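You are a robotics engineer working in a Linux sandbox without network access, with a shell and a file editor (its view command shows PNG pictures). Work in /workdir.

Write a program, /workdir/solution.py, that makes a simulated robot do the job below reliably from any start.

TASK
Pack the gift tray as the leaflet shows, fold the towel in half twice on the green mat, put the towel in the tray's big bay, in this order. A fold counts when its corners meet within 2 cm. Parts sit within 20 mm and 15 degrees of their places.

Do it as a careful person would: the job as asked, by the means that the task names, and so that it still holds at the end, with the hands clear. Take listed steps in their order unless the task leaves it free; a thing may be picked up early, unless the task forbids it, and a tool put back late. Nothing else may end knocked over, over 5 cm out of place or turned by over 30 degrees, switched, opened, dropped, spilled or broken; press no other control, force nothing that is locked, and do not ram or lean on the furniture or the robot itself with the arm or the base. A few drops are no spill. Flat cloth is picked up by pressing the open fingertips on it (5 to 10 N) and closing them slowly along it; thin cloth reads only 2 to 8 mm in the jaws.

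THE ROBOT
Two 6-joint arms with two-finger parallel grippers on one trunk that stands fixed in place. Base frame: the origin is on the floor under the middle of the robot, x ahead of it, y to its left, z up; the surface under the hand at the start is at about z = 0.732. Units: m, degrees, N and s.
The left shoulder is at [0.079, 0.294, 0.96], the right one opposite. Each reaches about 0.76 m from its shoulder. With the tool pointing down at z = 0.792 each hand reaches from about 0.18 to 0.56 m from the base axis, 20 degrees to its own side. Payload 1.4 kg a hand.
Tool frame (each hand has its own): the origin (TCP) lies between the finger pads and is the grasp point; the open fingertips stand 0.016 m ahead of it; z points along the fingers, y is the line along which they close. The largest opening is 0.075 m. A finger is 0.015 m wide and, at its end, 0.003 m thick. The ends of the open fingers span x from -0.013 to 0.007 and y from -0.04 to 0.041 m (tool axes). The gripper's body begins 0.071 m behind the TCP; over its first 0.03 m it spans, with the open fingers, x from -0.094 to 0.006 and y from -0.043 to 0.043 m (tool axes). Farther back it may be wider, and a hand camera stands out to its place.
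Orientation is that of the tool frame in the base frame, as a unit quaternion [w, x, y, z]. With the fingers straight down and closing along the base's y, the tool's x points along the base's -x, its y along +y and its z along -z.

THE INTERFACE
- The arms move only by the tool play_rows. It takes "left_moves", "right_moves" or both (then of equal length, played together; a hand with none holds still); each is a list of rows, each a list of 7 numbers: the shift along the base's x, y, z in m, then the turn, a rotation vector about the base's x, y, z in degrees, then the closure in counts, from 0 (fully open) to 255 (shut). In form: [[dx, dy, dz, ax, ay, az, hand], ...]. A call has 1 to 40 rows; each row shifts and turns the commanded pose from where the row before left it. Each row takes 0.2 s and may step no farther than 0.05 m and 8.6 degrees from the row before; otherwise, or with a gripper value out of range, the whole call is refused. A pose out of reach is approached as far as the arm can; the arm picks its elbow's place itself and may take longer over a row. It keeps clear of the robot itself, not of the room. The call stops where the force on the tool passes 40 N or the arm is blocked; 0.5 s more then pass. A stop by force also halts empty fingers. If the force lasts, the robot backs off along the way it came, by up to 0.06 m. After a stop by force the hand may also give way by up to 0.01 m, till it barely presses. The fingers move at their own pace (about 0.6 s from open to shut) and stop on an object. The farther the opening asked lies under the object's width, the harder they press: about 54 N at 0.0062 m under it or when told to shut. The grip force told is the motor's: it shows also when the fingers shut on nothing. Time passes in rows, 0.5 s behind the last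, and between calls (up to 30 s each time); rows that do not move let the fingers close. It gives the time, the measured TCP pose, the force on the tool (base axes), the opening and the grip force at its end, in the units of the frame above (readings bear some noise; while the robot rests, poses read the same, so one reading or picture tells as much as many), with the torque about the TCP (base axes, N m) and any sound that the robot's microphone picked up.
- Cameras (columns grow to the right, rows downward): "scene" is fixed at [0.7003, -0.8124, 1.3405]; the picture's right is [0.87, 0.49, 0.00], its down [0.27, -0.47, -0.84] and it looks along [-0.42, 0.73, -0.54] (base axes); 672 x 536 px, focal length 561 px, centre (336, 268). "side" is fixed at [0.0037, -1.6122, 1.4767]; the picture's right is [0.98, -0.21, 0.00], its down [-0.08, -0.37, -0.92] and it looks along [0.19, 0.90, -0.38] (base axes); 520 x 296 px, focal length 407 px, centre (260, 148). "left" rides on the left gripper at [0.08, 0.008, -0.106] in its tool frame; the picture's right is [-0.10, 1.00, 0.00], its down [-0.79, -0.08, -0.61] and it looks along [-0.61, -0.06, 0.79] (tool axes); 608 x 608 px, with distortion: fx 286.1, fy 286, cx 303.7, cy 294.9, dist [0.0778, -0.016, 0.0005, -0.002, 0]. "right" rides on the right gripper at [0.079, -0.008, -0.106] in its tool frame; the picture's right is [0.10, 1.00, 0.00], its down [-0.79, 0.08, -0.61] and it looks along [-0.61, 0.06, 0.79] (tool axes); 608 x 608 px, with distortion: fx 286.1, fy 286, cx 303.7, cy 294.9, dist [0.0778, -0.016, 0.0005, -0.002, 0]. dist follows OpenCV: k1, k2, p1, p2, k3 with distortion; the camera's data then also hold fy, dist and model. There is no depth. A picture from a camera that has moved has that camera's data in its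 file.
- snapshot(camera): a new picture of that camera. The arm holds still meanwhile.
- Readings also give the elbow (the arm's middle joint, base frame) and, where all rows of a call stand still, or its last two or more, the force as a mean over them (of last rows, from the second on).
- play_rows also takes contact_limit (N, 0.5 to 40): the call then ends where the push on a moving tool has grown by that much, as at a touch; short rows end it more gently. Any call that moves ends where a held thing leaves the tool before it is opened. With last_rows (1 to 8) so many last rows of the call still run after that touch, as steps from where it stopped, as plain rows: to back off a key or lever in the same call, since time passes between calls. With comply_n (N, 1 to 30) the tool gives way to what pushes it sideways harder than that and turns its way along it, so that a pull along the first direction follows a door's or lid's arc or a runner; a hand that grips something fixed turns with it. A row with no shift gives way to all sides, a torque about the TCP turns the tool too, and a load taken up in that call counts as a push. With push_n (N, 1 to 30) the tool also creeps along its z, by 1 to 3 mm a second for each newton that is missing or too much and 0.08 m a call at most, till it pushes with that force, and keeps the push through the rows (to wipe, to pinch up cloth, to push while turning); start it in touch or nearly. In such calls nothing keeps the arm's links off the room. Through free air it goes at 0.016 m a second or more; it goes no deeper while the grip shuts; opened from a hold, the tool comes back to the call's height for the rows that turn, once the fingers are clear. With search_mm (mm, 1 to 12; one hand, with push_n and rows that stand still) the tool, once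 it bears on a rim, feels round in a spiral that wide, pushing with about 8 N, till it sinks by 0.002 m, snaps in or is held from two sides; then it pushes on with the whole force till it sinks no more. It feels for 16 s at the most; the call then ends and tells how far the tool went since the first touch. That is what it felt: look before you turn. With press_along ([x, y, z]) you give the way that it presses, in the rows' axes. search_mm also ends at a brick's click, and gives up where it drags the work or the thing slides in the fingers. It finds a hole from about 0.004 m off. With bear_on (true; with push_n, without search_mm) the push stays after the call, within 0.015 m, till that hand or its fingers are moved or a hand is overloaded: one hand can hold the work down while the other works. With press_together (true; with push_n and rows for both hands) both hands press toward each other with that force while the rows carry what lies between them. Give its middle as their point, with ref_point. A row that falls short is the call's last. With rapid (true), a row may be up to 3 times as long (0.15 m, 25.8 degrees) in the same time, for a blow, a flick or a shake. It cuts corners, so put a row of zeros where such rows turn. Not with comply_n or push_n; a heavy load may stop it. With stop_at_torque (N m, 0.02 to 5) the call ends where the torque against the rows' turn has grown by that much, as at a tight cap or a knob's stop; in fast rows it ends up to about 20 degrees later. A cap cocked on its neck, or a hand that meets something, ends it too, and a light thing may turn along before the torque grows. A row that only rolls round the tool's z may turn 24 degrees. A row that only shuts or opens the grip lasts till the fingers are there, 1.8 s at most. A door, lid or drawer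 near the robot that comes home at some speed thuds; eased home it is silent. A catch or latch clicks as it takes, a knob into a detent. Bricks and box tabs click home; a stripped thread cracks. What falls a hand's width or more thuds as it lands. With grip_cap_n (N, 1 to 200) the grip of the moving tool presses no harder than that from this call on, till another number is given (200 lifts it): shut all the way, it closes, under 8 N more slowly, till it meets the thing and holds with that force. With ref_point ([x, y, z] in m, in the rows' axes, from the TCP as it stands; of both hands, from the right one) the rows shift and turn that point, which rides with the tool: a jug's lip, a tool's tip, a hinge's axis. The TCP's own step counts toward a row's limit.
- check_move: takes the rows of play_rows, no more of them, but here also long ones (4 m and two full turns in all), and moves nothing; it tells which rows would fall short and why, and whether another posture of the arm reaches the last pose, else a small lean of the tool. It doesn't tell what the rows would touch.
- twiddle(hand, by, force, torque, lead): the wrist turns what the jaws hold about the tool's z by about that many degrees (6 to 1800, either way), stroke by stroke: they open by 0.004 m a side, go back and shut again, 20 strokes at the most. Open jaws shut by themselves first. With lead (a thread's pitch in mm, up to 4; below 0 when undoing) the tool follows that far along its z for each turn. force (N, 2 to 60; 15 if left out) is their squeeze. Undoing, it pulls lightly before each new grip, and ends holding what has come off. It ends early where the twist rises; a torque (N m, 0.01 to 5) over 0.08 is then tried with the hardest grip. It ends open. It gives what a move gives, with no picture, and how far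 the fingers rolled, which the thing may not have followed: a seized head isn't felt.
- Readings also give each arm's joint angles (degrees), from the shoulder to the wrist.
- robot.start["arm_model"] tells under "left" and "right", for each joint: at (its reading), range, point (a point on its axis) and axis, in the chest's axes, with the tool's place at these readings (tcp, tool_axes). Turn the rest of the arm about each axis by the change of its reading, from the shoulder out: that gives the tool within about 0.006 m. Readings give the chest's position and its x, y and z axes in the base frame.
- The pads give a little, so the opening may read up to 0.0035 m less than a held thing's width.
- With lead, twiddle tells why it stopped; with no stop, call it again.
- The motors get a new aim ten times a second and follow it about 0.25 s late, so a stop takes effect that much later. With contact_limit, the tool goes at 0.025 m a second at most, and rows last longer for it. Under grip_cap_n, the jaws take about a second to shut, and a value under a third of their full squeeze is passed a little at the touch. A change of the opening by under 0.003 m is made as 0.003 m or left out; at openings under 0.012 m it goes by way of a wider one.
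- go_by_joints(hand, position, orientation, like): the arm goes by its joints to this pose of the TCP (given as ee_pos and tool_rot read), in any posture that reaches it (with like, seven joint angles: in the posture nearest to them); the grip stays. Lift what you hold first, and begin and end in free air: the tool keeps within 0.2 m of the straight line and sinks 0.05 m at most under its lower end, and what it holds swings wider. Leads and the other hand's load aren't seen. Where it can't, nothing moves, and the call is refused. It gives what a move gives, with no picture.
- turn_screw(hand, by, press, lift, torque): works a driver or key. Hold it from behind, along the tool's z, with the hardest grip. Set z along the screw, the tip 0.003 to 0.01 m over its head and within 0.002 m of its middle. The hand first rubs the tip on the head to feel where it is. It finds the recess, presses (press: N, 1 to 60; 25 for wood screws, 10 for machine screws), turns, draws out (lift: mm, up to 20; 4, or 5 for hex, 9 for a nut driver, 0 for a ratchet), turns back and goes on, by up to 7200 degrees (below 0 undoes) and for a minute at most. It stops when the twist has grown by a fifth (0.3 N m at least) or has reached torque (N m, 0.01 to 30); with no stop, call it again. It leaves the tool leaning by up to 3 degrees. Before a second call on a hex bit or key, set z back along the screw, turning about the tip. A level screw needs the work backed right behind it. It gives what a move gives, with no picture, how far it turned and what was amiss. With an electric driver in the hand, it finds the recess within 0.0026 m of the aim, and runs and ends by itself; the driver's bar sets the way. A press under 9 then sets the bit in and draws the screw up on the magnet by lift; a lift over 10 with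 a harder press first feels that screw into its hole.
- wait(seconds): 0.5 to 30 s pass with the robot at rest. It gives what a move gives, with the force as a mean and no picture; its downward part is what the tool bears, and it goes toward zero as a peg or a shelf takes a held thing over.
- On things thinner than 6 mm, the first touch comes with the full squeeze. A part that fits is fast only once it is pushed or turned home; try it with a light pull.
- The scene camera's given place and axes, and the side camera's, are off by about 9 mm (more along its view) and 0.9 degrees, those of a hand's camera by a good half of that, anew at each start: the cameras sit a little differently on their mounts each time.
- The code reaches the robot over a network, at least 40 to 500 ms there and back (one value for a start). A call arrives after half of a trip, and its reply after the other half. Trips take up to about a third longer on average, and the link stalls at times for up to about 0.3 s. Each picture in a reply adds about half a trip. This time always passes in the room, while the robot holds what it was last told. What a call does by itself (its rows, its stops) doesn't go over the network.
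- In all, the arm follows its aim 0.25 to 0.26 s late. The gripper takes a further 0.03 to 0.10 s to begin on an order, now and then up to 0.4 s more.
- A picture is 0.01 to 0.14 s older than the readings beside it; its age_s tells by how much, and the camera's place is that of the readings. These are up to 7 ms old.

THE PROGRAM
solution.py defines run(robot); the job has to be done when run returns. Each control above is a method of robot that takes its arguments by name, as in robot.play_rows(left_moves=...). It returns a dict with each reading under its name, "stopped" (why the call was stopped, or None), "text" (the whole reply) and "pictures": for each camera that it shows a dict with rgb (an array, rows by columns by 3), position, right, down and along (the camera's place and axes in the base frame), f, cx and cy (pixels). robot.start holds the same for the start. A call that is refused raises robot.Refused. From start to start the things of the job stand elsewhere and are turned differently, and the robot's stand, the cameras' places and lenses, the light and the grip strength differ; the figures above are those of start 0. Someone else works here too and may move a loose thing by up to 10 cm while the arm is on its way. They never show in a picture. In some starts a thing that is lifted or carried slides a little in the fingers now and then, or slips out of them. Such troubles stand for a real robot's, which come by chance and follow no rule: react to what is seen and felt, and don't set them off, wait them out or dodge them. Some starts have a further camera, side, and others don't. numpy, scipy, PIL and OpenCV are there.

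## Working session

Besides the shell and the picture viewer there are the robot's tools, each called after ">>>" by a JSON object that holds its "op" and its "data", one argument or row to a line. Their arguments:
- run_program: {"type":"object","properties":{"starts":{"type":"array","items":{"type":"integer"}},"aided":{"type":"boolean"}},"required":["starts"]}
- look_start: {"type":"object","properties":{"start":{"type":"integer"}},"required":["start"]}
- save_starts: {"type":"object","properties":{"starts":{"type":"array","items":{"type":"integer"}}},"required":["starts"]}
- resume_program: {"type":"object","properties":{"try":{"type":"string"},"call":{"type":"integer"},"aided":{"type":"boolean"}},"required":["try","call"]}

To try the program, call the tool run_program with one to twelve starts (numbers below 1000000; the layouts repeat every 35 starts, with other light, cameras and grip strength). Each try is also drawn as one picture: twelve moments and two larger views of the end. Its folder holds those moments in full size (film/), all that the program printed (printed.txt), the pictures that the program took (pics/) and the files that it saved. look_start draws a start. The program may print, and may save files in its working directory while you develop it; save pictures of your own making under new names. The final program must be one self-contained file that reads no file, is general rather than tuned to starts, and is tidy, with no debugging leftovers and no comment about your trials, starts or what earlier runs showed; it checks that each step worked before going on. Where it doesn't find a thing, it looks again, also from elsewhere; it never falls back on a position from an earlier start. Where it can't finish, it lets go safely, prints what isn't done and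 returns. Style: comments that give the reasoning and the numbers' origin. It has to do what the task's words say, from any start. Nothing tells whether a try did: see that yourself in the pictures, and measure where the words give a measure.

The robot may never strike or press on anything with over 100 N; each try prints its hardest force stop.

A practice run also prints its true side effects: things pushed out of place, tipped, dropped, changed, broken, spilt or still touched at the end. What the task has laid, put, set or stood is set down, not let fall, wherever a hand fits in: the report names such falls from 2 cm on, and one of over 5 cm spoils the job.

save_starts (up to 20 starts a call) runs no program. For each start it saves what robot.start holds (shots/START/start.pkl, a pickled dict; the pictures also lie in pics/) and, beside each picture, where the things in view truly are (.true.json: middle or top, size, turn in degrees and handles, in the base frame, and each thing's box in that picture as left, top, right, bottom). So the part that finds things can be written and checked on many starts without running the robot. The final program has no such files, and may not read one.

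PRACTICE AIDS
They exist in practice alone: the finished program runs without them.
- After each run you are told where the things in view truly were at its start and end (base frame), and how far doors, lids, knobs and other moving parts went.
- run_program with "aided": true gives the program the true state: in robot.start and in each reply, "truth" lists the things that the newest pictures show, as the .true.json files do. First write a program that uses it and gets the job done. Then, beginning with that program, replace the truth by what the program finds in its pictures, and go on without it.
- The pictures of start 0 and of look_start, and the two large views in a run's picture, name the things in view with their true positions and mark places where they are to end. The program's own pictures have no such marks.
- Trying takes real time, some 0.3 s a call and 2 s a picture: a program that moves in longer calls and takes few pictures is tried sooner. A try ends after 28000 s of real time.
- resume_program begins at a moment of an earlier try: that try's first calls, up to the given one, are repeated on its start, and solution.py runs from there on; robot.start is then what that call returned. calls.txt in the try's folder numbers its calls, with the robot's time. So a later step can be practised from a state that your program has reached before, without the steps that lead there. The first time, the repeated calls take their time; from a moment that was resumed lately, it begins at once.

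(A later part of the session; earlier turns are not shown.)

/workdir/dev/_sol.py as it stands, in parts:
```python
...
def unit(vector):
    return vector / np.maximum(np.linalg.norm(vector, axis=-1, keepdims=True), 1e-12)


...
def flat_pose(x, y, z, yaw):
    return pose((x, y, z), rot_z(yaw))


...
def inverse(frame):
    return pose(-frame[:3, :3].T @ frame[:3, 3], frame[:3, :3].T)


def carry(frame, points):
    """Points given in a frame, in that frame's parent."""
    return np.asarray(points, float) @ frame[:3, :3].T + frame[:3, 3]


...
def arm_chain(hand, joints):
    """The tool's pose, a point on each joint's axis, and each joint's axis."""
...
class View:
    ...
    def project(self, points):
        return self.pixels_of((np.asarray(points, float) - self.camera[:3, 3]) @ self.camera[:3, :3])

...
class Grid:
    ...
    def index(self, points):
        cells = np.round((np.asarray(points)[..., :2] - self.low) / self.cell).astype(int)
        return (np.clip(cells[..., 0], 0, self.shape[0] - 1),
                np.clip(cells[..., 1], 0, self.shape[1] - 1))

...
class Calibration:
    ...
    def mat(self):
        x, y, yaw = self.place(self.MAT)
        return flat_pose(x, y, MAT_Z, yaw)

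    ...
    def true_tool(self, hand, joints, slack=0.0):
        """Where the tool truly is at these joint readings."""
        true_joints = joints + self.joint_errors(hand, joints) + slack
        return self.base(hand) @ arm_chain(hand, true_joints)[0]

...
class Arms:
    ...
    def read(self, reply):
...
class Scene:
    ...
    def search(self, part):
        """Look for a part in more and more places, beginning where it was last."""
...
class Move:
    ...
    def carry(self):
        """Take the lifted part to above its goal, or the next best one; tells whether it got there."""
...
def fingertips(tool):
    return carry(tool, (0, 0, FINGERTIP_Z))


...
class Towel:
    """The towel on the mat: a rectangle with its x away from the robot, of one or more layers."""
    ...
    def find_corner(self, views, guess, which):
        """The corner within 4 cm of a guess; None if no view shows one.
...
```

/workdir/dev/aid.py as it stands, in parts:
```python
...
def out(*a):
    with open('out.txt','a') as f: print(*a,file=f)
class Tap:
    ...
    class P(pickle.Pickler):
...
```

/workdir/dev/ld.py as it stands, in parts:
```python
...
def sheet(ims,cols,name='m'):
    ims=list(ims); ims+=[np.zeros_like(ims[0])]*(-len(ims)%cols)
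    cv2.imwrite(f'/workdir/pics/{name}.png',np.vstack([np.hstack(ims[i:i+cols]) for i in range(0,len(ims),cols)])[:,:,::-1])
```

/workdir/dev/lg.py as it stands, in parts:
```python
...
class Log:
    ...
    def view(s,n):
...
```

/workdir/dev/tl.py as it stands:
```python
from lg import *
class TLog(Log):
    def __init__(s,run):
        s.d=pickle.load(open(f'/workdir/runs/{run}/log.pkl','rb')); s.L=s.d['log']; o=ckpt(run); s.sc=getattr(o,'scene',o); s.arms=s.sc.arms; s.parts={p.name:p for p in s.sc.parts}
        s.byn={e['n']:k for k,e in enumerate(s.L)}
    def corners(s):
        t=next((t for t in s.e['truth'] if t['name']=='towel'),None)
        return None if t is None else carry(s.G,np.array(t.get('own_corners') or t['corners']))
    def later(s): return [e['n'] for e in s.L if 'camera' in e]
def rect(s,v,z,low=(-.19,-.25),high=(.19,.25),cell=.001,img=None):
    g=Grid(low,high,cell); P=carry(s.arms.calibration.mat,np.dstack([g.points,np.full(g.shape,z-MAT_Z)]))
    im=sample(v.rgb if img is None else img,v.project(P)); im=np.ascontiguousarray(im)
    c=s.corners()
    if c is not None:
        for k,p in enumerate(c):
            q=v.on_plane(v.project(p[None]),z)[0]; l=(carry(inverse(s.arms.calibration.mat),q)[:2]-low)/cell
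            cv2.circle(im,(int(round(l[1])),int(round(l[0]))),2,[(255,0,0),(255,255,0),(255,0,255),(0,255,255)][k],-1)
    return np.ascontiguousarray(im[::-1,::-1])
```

```bash
cd /workdir/dev; cat > t_f1.py <<'E'
from tl import *
import re,glob,sys
ims=[]
for run in ['031_start15','031_start23','030_start0','030_start12','031_start14','031_start16','031_start17','031_start19','031_start20','030_start3','030_start5','030_start26','030_start11']:
    L=TLog(run); txt=open(f'/workdir/runs/{run}/out.txt').read(); seg=txt[txt.index('\nPINCH 1'):]; ns=[int(x) for x in re.findall(r'#(\d+) snap',seg)][:2]
    fin=eval(re.search(r'TOWEL m2 (\[\[.*?\]\])',seg)[1])
    T=Towel(L.sc); o=[]
    for n,k,which in zip(ns,(0,3),((-1,-1),(-1,1))):
        v=L.view(n); mat=L.arms.calibration.mat; T.frame=mat@flat_pose(0,0,0,2); g=carry(mat,np.r_[{0:(-126,-202),3:(-143,181)}[k],0]*1e-3)
        f=T.find_corner([v],g,np.array(which)); c=L.corners(); loc=lambda p:(carry(inverse(mat),p)[:2]*1e3).round()
        o+=[v.hand,'found',None if f is None else loc(f),'true',loc(c[k]),'end',fin[k][:2],'top',fin[{0:1,3:2}[k]][:2],'slope %.2f'%-unit(g-v.camera[:3,3])[2],'|']
        if k==3 and len(ims)<8: ims.append(v.rgb)
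    print(run,*o)
sheet([cv2.resize(i,None,fx=.75,fy=.75) for i in ims],4)
E
python3 t_f1.py
```

```text
031_start15 right found [-118. -200.] true [-117. -201.] end [-117, -201] top [-119, -205] slope 0.82 | left found [-129.  181.] true [-128.  182.] end [-128, 181] top [-144, 170] slope 0.86 |
031_start23 right found [-113. -197.] true [-112. -198.] end [-113, -197] top [-113, -198] slope 0.80 | left found [-118.  181.] true [-117.  181.] end [-119, 182] top [-129, 176] slope 0.81 |Traceback (most recent call last):
  File "/workdir/dev/t_f1.py", line 5, in <module>
    L=TLog(run); txt=open(f'/workdir/runs/{run}/out.txt').read(); seg=txt[txt.index('\nPINCH 1'):]; ns=[int(x) for x in re.findall(r'#(\d+) snap',seg)][:2]
  File "/workdir/dev/tl.py", line 4, in __init__
    s.d=pickle.load(open(f'/workdir/runs/{run}/log.pkl','rb')); s.L=s.d['log']; o=ckpt(run); s.sc=getattr(o,'scene',o); s.arms=s.sc.arms; s.parts={p.name:p for p in s.sc.parts}
                                                                                  ~~~~^^^^^
  File "/workdir/dev/lg.py", line 5, in ckpt
    fs=sorted(glob.glob(f'/workdir/runs/{run}/ck_*.pkl'),key=lambda f:int(f.split('_')[-1][:-4])); f=fs[0] if n is None else f'/workdir/runs/{run}/ck_{n}.pkl'
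                                                                                                     ~~^^^
IndexError: list index out of range
```

View /workdir/pics/m.png

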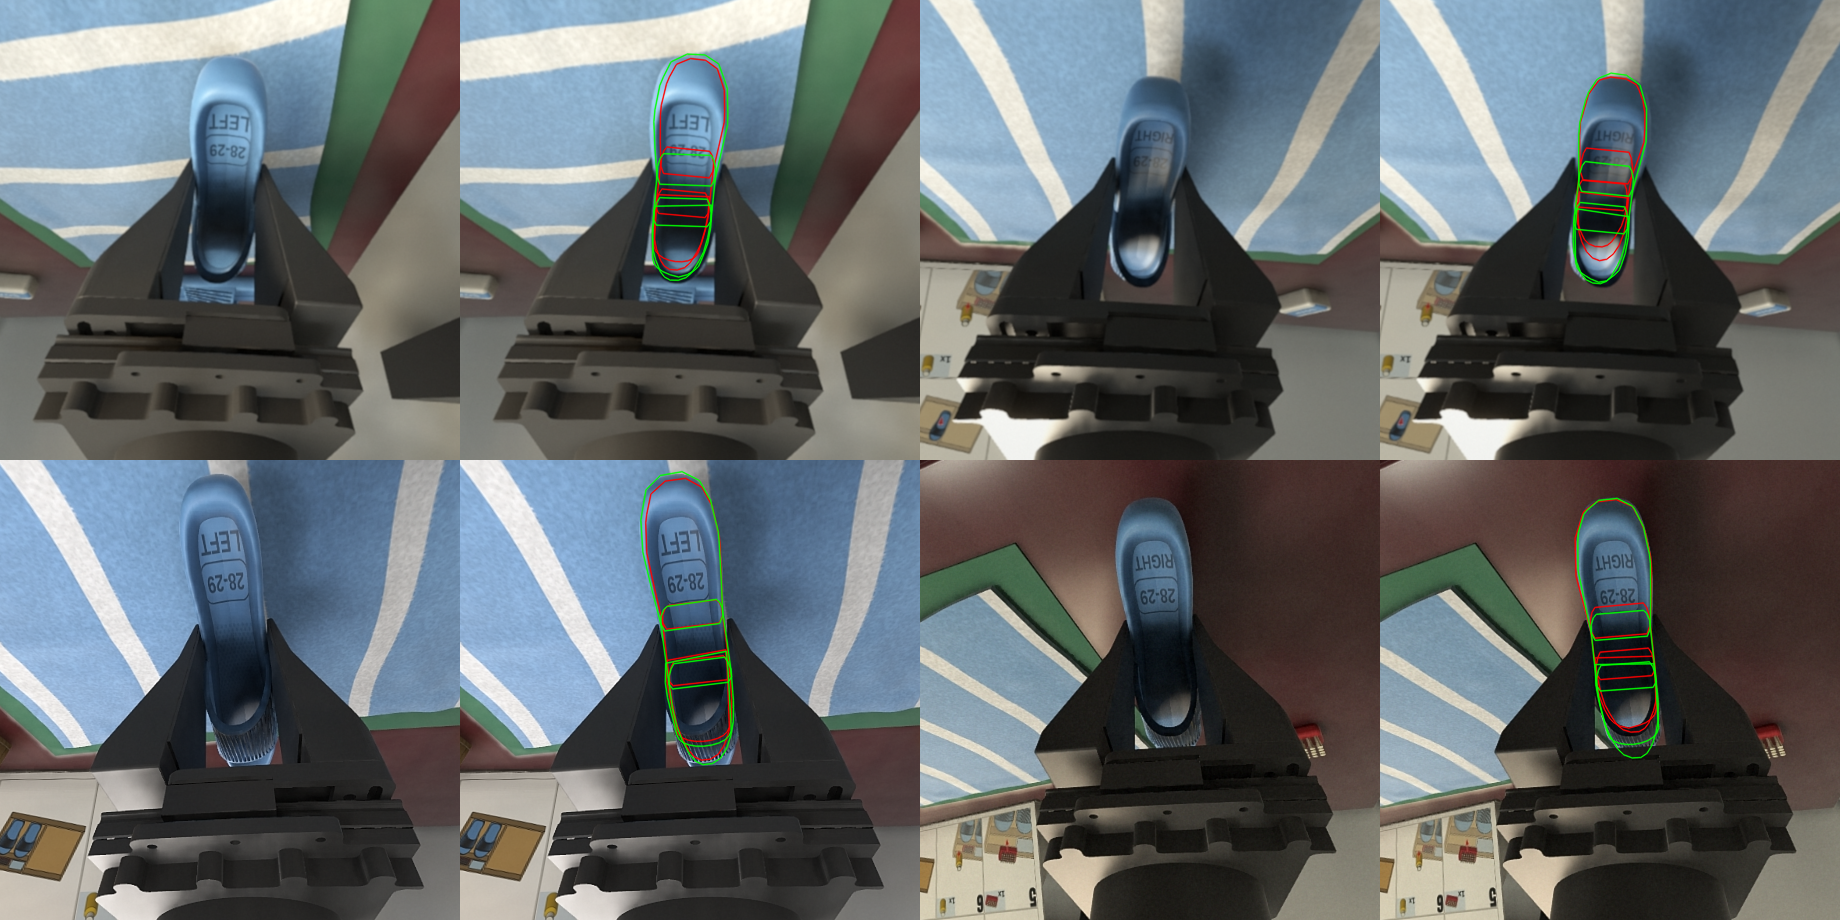

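```bash
cd /workdir/dev; cat > t_f1.py <<'E'
import tl,lg
from tl import *
import re,glob,sys
_c=lg.ckpt
tl.ckpt=lambda run,n=None:_c(run if glob.glob(f'/workdir/runs/{run}/ck_*') else '031_start14')
ims=[]
for run in ['031_start15','031_start23','030_start0','030_start12','031_start14','031_start16','031_start17','031_start19','031_start20','030_start3','030_start5','030_start26','030_start11']:
    L=TLog(run); L.arms.gains=L.d['gains']; txt=open(f'/workdir/runs/{run}/out.txt').read(); seg=txt[txt.index('\nPINCH 1'):]; ns=[int(x) for x in re.findall(r'#(\d+) snap',seg)][:2]
    fin=eval(re.search(r'TOWEL m2 (\[\[.*?\]\])',seg)[1]); ws=eval(re.search(r'PINCH 1 (\[.*?\])',seg)[1])
    T=Towel(L.sc); o=[]
    for n,k,w in zip(ns,(0,3),ws):
        v=L.view(n); mat=L.arms.calibration.mat; c=L.corners(); top={0:1,3:2}[k]
        if c is None: continue
        o+=[v.hand,'w',w,'held',((c[top]-fingertips(v.tool))*1e3).round(),'tool',(carry(inverse(v.tool),c[top])*1e3).round(),'res',np.subtract(fin[top],fin[k])[:2],'|']
        if k==3:
            im=v.rgb.copy(); p=v.project(c[top][None])[0]; cv2.circle(im,tuple(np.int32(p)),3,(255,0,0),-1); im=im[150:500,130:480].copy(); cv2.putText(im,'%s %d'%(run[9:],fin[top][0]-fin[k][0]),(3,20),0,.7,(255,0,0),2); ims.append(im)
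    print(run,*o)
sheet(ims,5)
E
python3 t_f1.py
```

```text
031_start15 right w 0.0022 held [  0. -20.  16.] tool [14. -1. -6.] res [-2 -4] | left w 0.0032 held [-8. 22. 14.] tool [19. -5. -3.] res [-16 -11] |
031_start23 right w 0.0023 held [  5. -20.  19.] tool [11. -5. -9.] res [ 0 -1] | left w 0.0027 held [-9. 24. 12.] tool [17. -8. -5.] res [-10  -6] |
030_start0 right w 0.0022 held [  3. -28.  13.] tool [26.  0. -1.] res [-5 -8] | left w 0.0031 held [ 5. 23.  9.] tool [21. -1.  2.] res [-15 -12] |
030_start12 right w 0.0022 held [  1. -27.  15.] tool [22. -3. -5.] res [-2 -8] | left w 0.0027 held [ 2. 30. -1.] tool [30.  4. 12.] res [  7 -12] |
031_start14 right w 0.0023 held [  2. -21.  17.] tool [15. -4. -6.] res [ 3 -7] | left w 0.0064 held [-1. 29.  5.] tool [27.  1.  3.] res [  1 -12] |
031_start16 right w 0.0025 held [ -2. -28.  19.] tool [24. -0. -8.] res [-8 -7] | left w 0.0025 held [-6. 27. 10.] tool [26. -3.  1.] res [ -7 -13] |
031_start17 right w 0.0023 held [  1. -29.  10.] tool [27. -2.  2.] res [ 0 -6] | left w 0.0026 held [-3. 31. -2.] tool [31. -2. 14.] res [  0 -10] |
031_start19 right w 0.0022 held [  8. -20.  19.] tool [13. -7. -9.] res [ 6 -5] | left w 0.0021 held [ 7. 23. 11.] tool [18.  7. -1.] res [-1 -8] |
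031_start20 right w 0.0023 held [  3. -21.  17.] tool [16. -3. -6.] res [ 1 -6] | left w 0.0021 held [-5. 28.  3.] tool [26. -3.  4.] res [ -2 -12] |
030_start3 right w 0.0024 held [  9. -20.   7.] tool [19. -7.  5.] res [-5 -7] | left w 0.0024 held [-2. 30. -0.] tool [30. -3. 13.] res [ -7 -12] |
030_start5 right w 0.0024 held [  2. -23.  20.] tool [ 15.  -3. -10.] res [ 1 -9] | left w 0.0024 held [-4. 28.  4.] tool [27. -3.  6.] res [ -4 -13] |
030_start26 right w 0.0026 held [  7. -23.  21.] tool [ 17.  -8. -10.] res [-8 -8] | left w 0.0024 held [-4. 29.  6.] tool [27. -1.  2.] res [ -1 -11] |
030_start11 right w 0.0025 held [ -1. -23.  23.] tool [ 19.   1. -10.] res [-9 -5] | left w 0.0025 held [ 1. 29. 14.] tool [28.  0. -1.] res [-1 -9] |
```

View /workdir/pics/m.png

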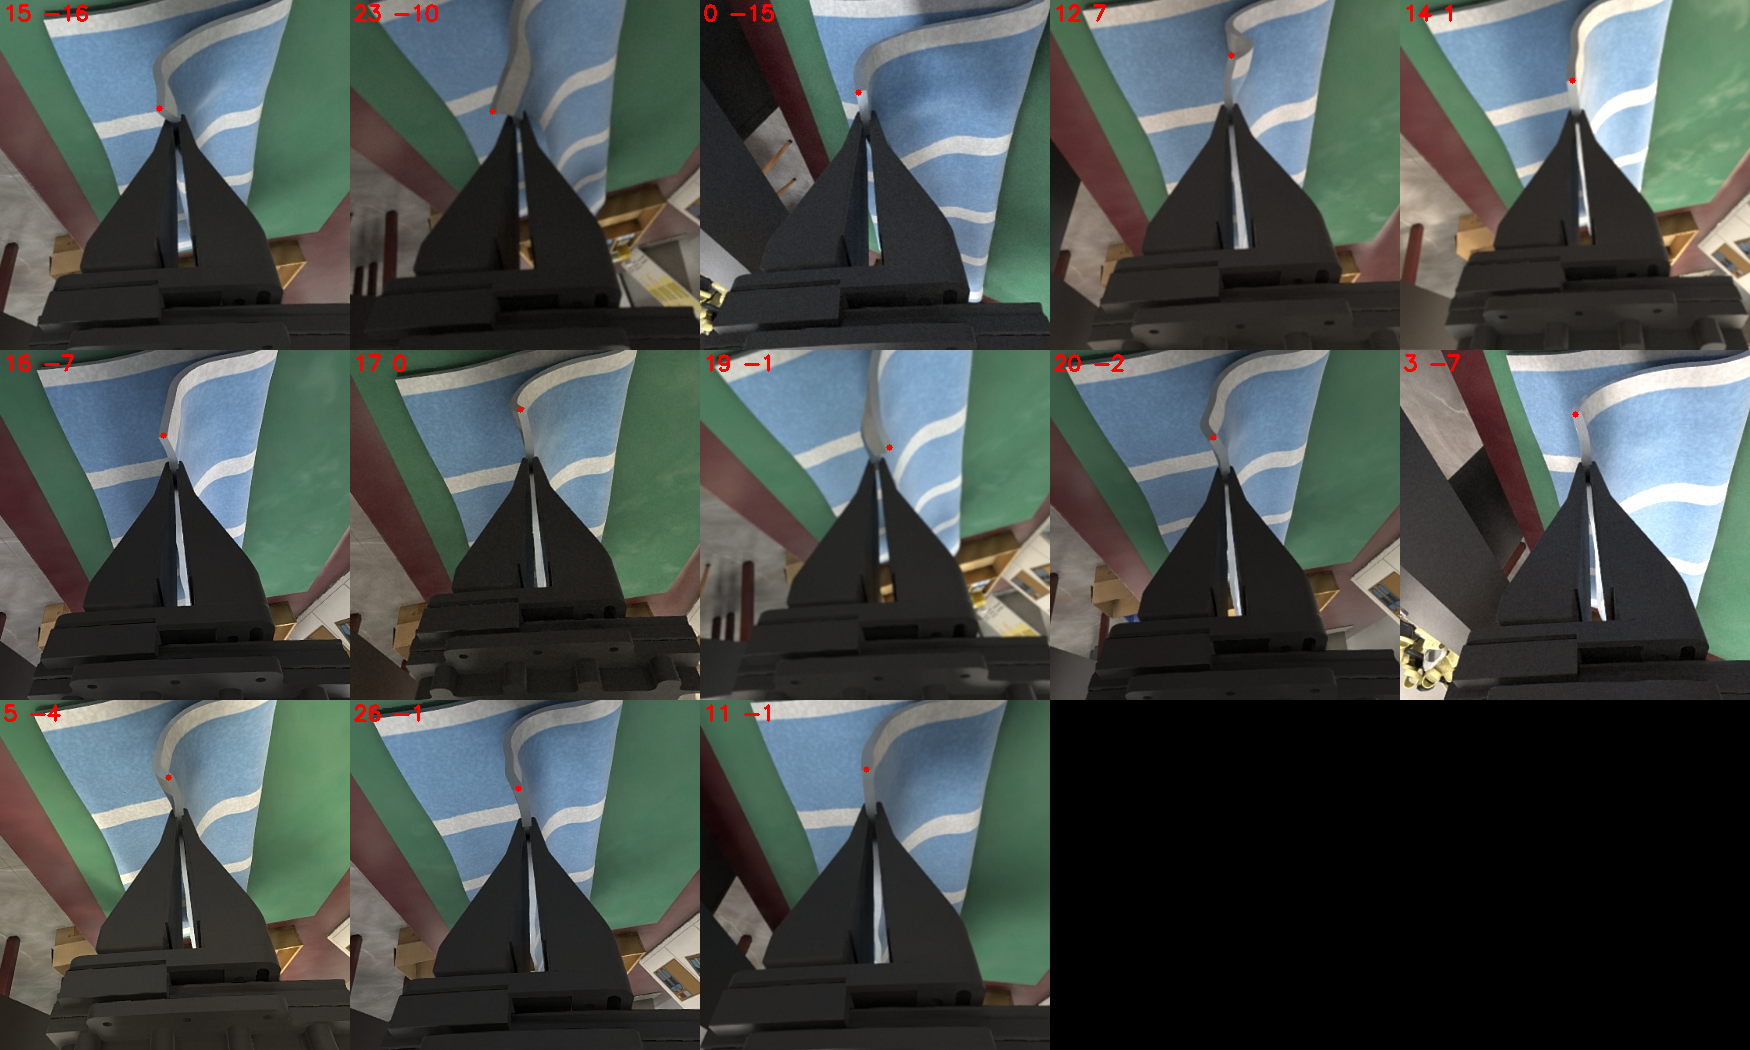

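```bash
cd /workdir/dev; cat > t_f2.py <<'E'
import tl,lg
from tl import *
import re,glob,sys
_c=lg.ckpt
tl.ckpt=lambda run,n=None:_c(run if glob.glob(f'/workdir/runs/{run}/ck_*') else '031_start14')
def tips(L,line):
    o={}
    for m in re.finditer(r' ([lr]) \[(\S+), (\S+), (\S+)\] \[(.*?)\] F',line):
        h={'l':'left','r':'right'}[m[1]]; j=np.array(m[5].split(),float); c=L.arms.calibration
        o[h]=carry(inverse(c.mat),np.array([m[2],m[3],m[4]],float)+fingertips(c.true_tool(h,j))-arm_chain(h,j)[0][:3,3])*1e3
    return o
rows=[]
for run in sorted(x.split('/')[-1] for x in glob.glob('/workdir/runs/03[01]_*')):
    try: txt=open(f'/workdir/runs/{run}/out.txt').read(); i=txt.index('\nPINCH 1')
    except Exception: continue
    L=TLog(run); L.arms.gains=L.d['gains']; seg=txt[i:]; ns=[int(x) for x in re.findall(r'#(\d+) snap',seg)][:2]
    fin=np.array(eval(re.search(r'TOWEL m2 (\[\[.*?\]\])',seg)[1])); ini=np.array(eval(re.findall(r'TOWEL m1 (\[\[.*?\]\])',txt[:i])[-1]))
    before=[l for l in txt[:i].split('\n') if l[:1]=='#']; k=max(k for k,l in enumerate(before) if ") 5 {'push_n" in l)
    after=[l for l in seg.split('\n') if l[:1]=='#']; r=next(k for k,l in enumerate(after) if re.search(r'w 0.04',l))
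    for n,b,t,h in zip(ns,(0,3),(1,2),('right','left')):
        v=L.view(n); c=L.corners(); P=tips(L,before[k])[h]; C=tips(L,before[-3])[h]; A=tips(L,after[r-1])[h]; B=tips(L,after[r])[h]
        held=(c[t]-fingertips(v.tool))*1e3; slide=fin[b]-ini[b]
        row=[P[0]-ini[t][0],C[0]-P[0],slide[0],held[2],held[0],A[0]-fin[b][0],A[2],B[0]-A[0],fin[t][0]-A[0],fin[t][0]-fin[b][0]]; rows.append(row+[h=='left'])
        print(run,h[0],'pinch %.0f closeshift %.0f slide %.0f heldz %.0f heldx %.0f land %.0f z %.0f open %.0f FLAP %.0f res %.0f'%tuple(row))
R=np.array(rows,float); 
for m in (R[:,-1]==0,R[:,-1]==1): print(R[m].mean(0).round(1),R[m].std(0).round(1),np.corrcoef(R[m,:-1].T)[8].round(2),sep='\n')
E
python3 t_f2.py | sort -k2,2 -s
```

```text
[-0.11  0.14 -0.76 -0.61  0.51 -0.31 -0.44  0.28  1.    0.92]
[-5.9  0.3  9.  16.7  2.9  2.7 10.5 -4.5 -4.9 -2.2  0. ]
[ -3.5  -0.7  10.6   6.5  -2.1   8.8  11.   -6.  -13.1  -4.3   1. ]
[ 0.2   0.39  0.69 -0.6   0.51 -0.33  0.66 -0.55  1.    0.61]
[2.6 1.7 3.7 4.4 3.2 3.7 0.5 2.3 3.9 4.4 0. ]
[2.1 1.7 6.  5.4 4.5 2.6 1.1 4.4 6.5 6.3 0. ]
030_start0 l pinch -5 closeshift -0 slide 21 heldz 9 heldx 5 land 4 z 11 open -10 FLAP -19 res -15
030_start11 l pinch -7 closeshift -1 slide 2 heldz 14 heldx 1 land 8 z 10 open -2 FLAP -9 res -1
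030_start12 l pinch -2 closeshift -2 slide 8 heldz -1 heldx 2 land 7 z 10 open -3 FLAP 0 res 7
030_start26 l pinch -4 closeshift -1 slide 5 heldz 6 heldx -4 land 9 z 11 open -4 FLAP -10 res -1
030_start3 l pinch -3 closeshift -2 slide 8 heldz -0 heldx -2 land 4 z 11 open -10 FLAP -11 res -7
030_start5 l pinch -5 closeshift 1 slide 9 heldz 4 heldx -4 land 7 z 10 open -1 FLAP -11 res -4
031_start14 l pinch -4 closeshift -0 slide 7 heldz 5 heldx -1 land 12 z 13 open -13 FLAP -11 res 1
031_start15 l pinch -2 closeshift -5 slide 15 heldz 14 heldx -8 land 9 z 11 open -2 FLAP -25 res -16
031_start16 l pinch -6 closeshift -1 slide 11 heldz 10 heldx -6 land 10 z 10 open -2 FLAP -17 res -7
031_start17 l pinch -4 closeshift 2 slide 7 heldz -2 heldx -3 land 10 z 11 open -2 FLAP -10 res 0
031_start19 l pinch 1 closeshift -0 slide 13 heldz 11 heldx 7 land 9 z 11 open -7 FLAP -10 res -1
031_start20 l pinch -4 closeshift -0 slide 8 heldz 3 heldx -5 land 10 z 12 open -9 FLAP -12 res -2
031_start23 l pinch -0 closeshift 0 slide 24 heldz 12 heldx -9 land 14 z 13 open -13 FLAP -24 res -10
030_start0 r pinch -9 closeshift 4 slide 15 heldz 13 heldx 3 land -5 z 10 open -7 FLAP -0 res -5
030_start11 r pinch -10 closeshift -0 slide 4 heldz 23 heldx -1 land 2 z 10 open -3 FLAP -11 res -9
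030_start12 r pinch -8 closeshift -0 slide 7 heldz 15 heldx 1 land 1 z 11 open -3 FLAP -3 res -2
030_start26 r pinch -9 closeshift -1 slide 7 heldz 21 heldx 7 land 2 z 10 open -2 FLAP -10 res -8
030_start3 r pinch -8 closeshift 0 slide 16 heldz 7 heldx 9 land -5 z 11 open -6 FLAP 0 res -5
030_start5 r pinch -5 closeshift 1 slide 12 heldz 20 heldx 2 land 2 z 12 open -8 FLAP -1 res 1
031_start14 r pinch -5 closeshift -2 slide 5 heldz 17 heldx 2 land 7 z 11 open -4 FLAP -4 res 3
031_start15 r pinch -7 closeshift 3 slide 8 heldz 16 heldx 0 land 4 z 10 open -4 FLAP -6 res -2
031_start16 r pinch -5 closeshift -1 slide 7 heldz 19 heldx -2 land 4 z 10 open -4 FLAP -12 res -8
031_start17 r pinch -6 closeshift 2 slide 7 heldz 10 heldx 1 land 5 z 10 open -1 FLAP -5 res 0
031_start19 r pinch -1 closeshift 0 slide 11 heldz 19 heldx 8 land 7 z 11 open -8 FLAP -1 res 6
031_start20 r pinch -4 closeshift -1 slide 6 heldz 17 heldx 3 land 6 z 11 open -2 FLAP -5 res 1
031_start23 r pinch -1 closeshift -0 slide 12 heldz 19 heldx 5 land 5 z 10 open -7 FLAP -5 res 0
```

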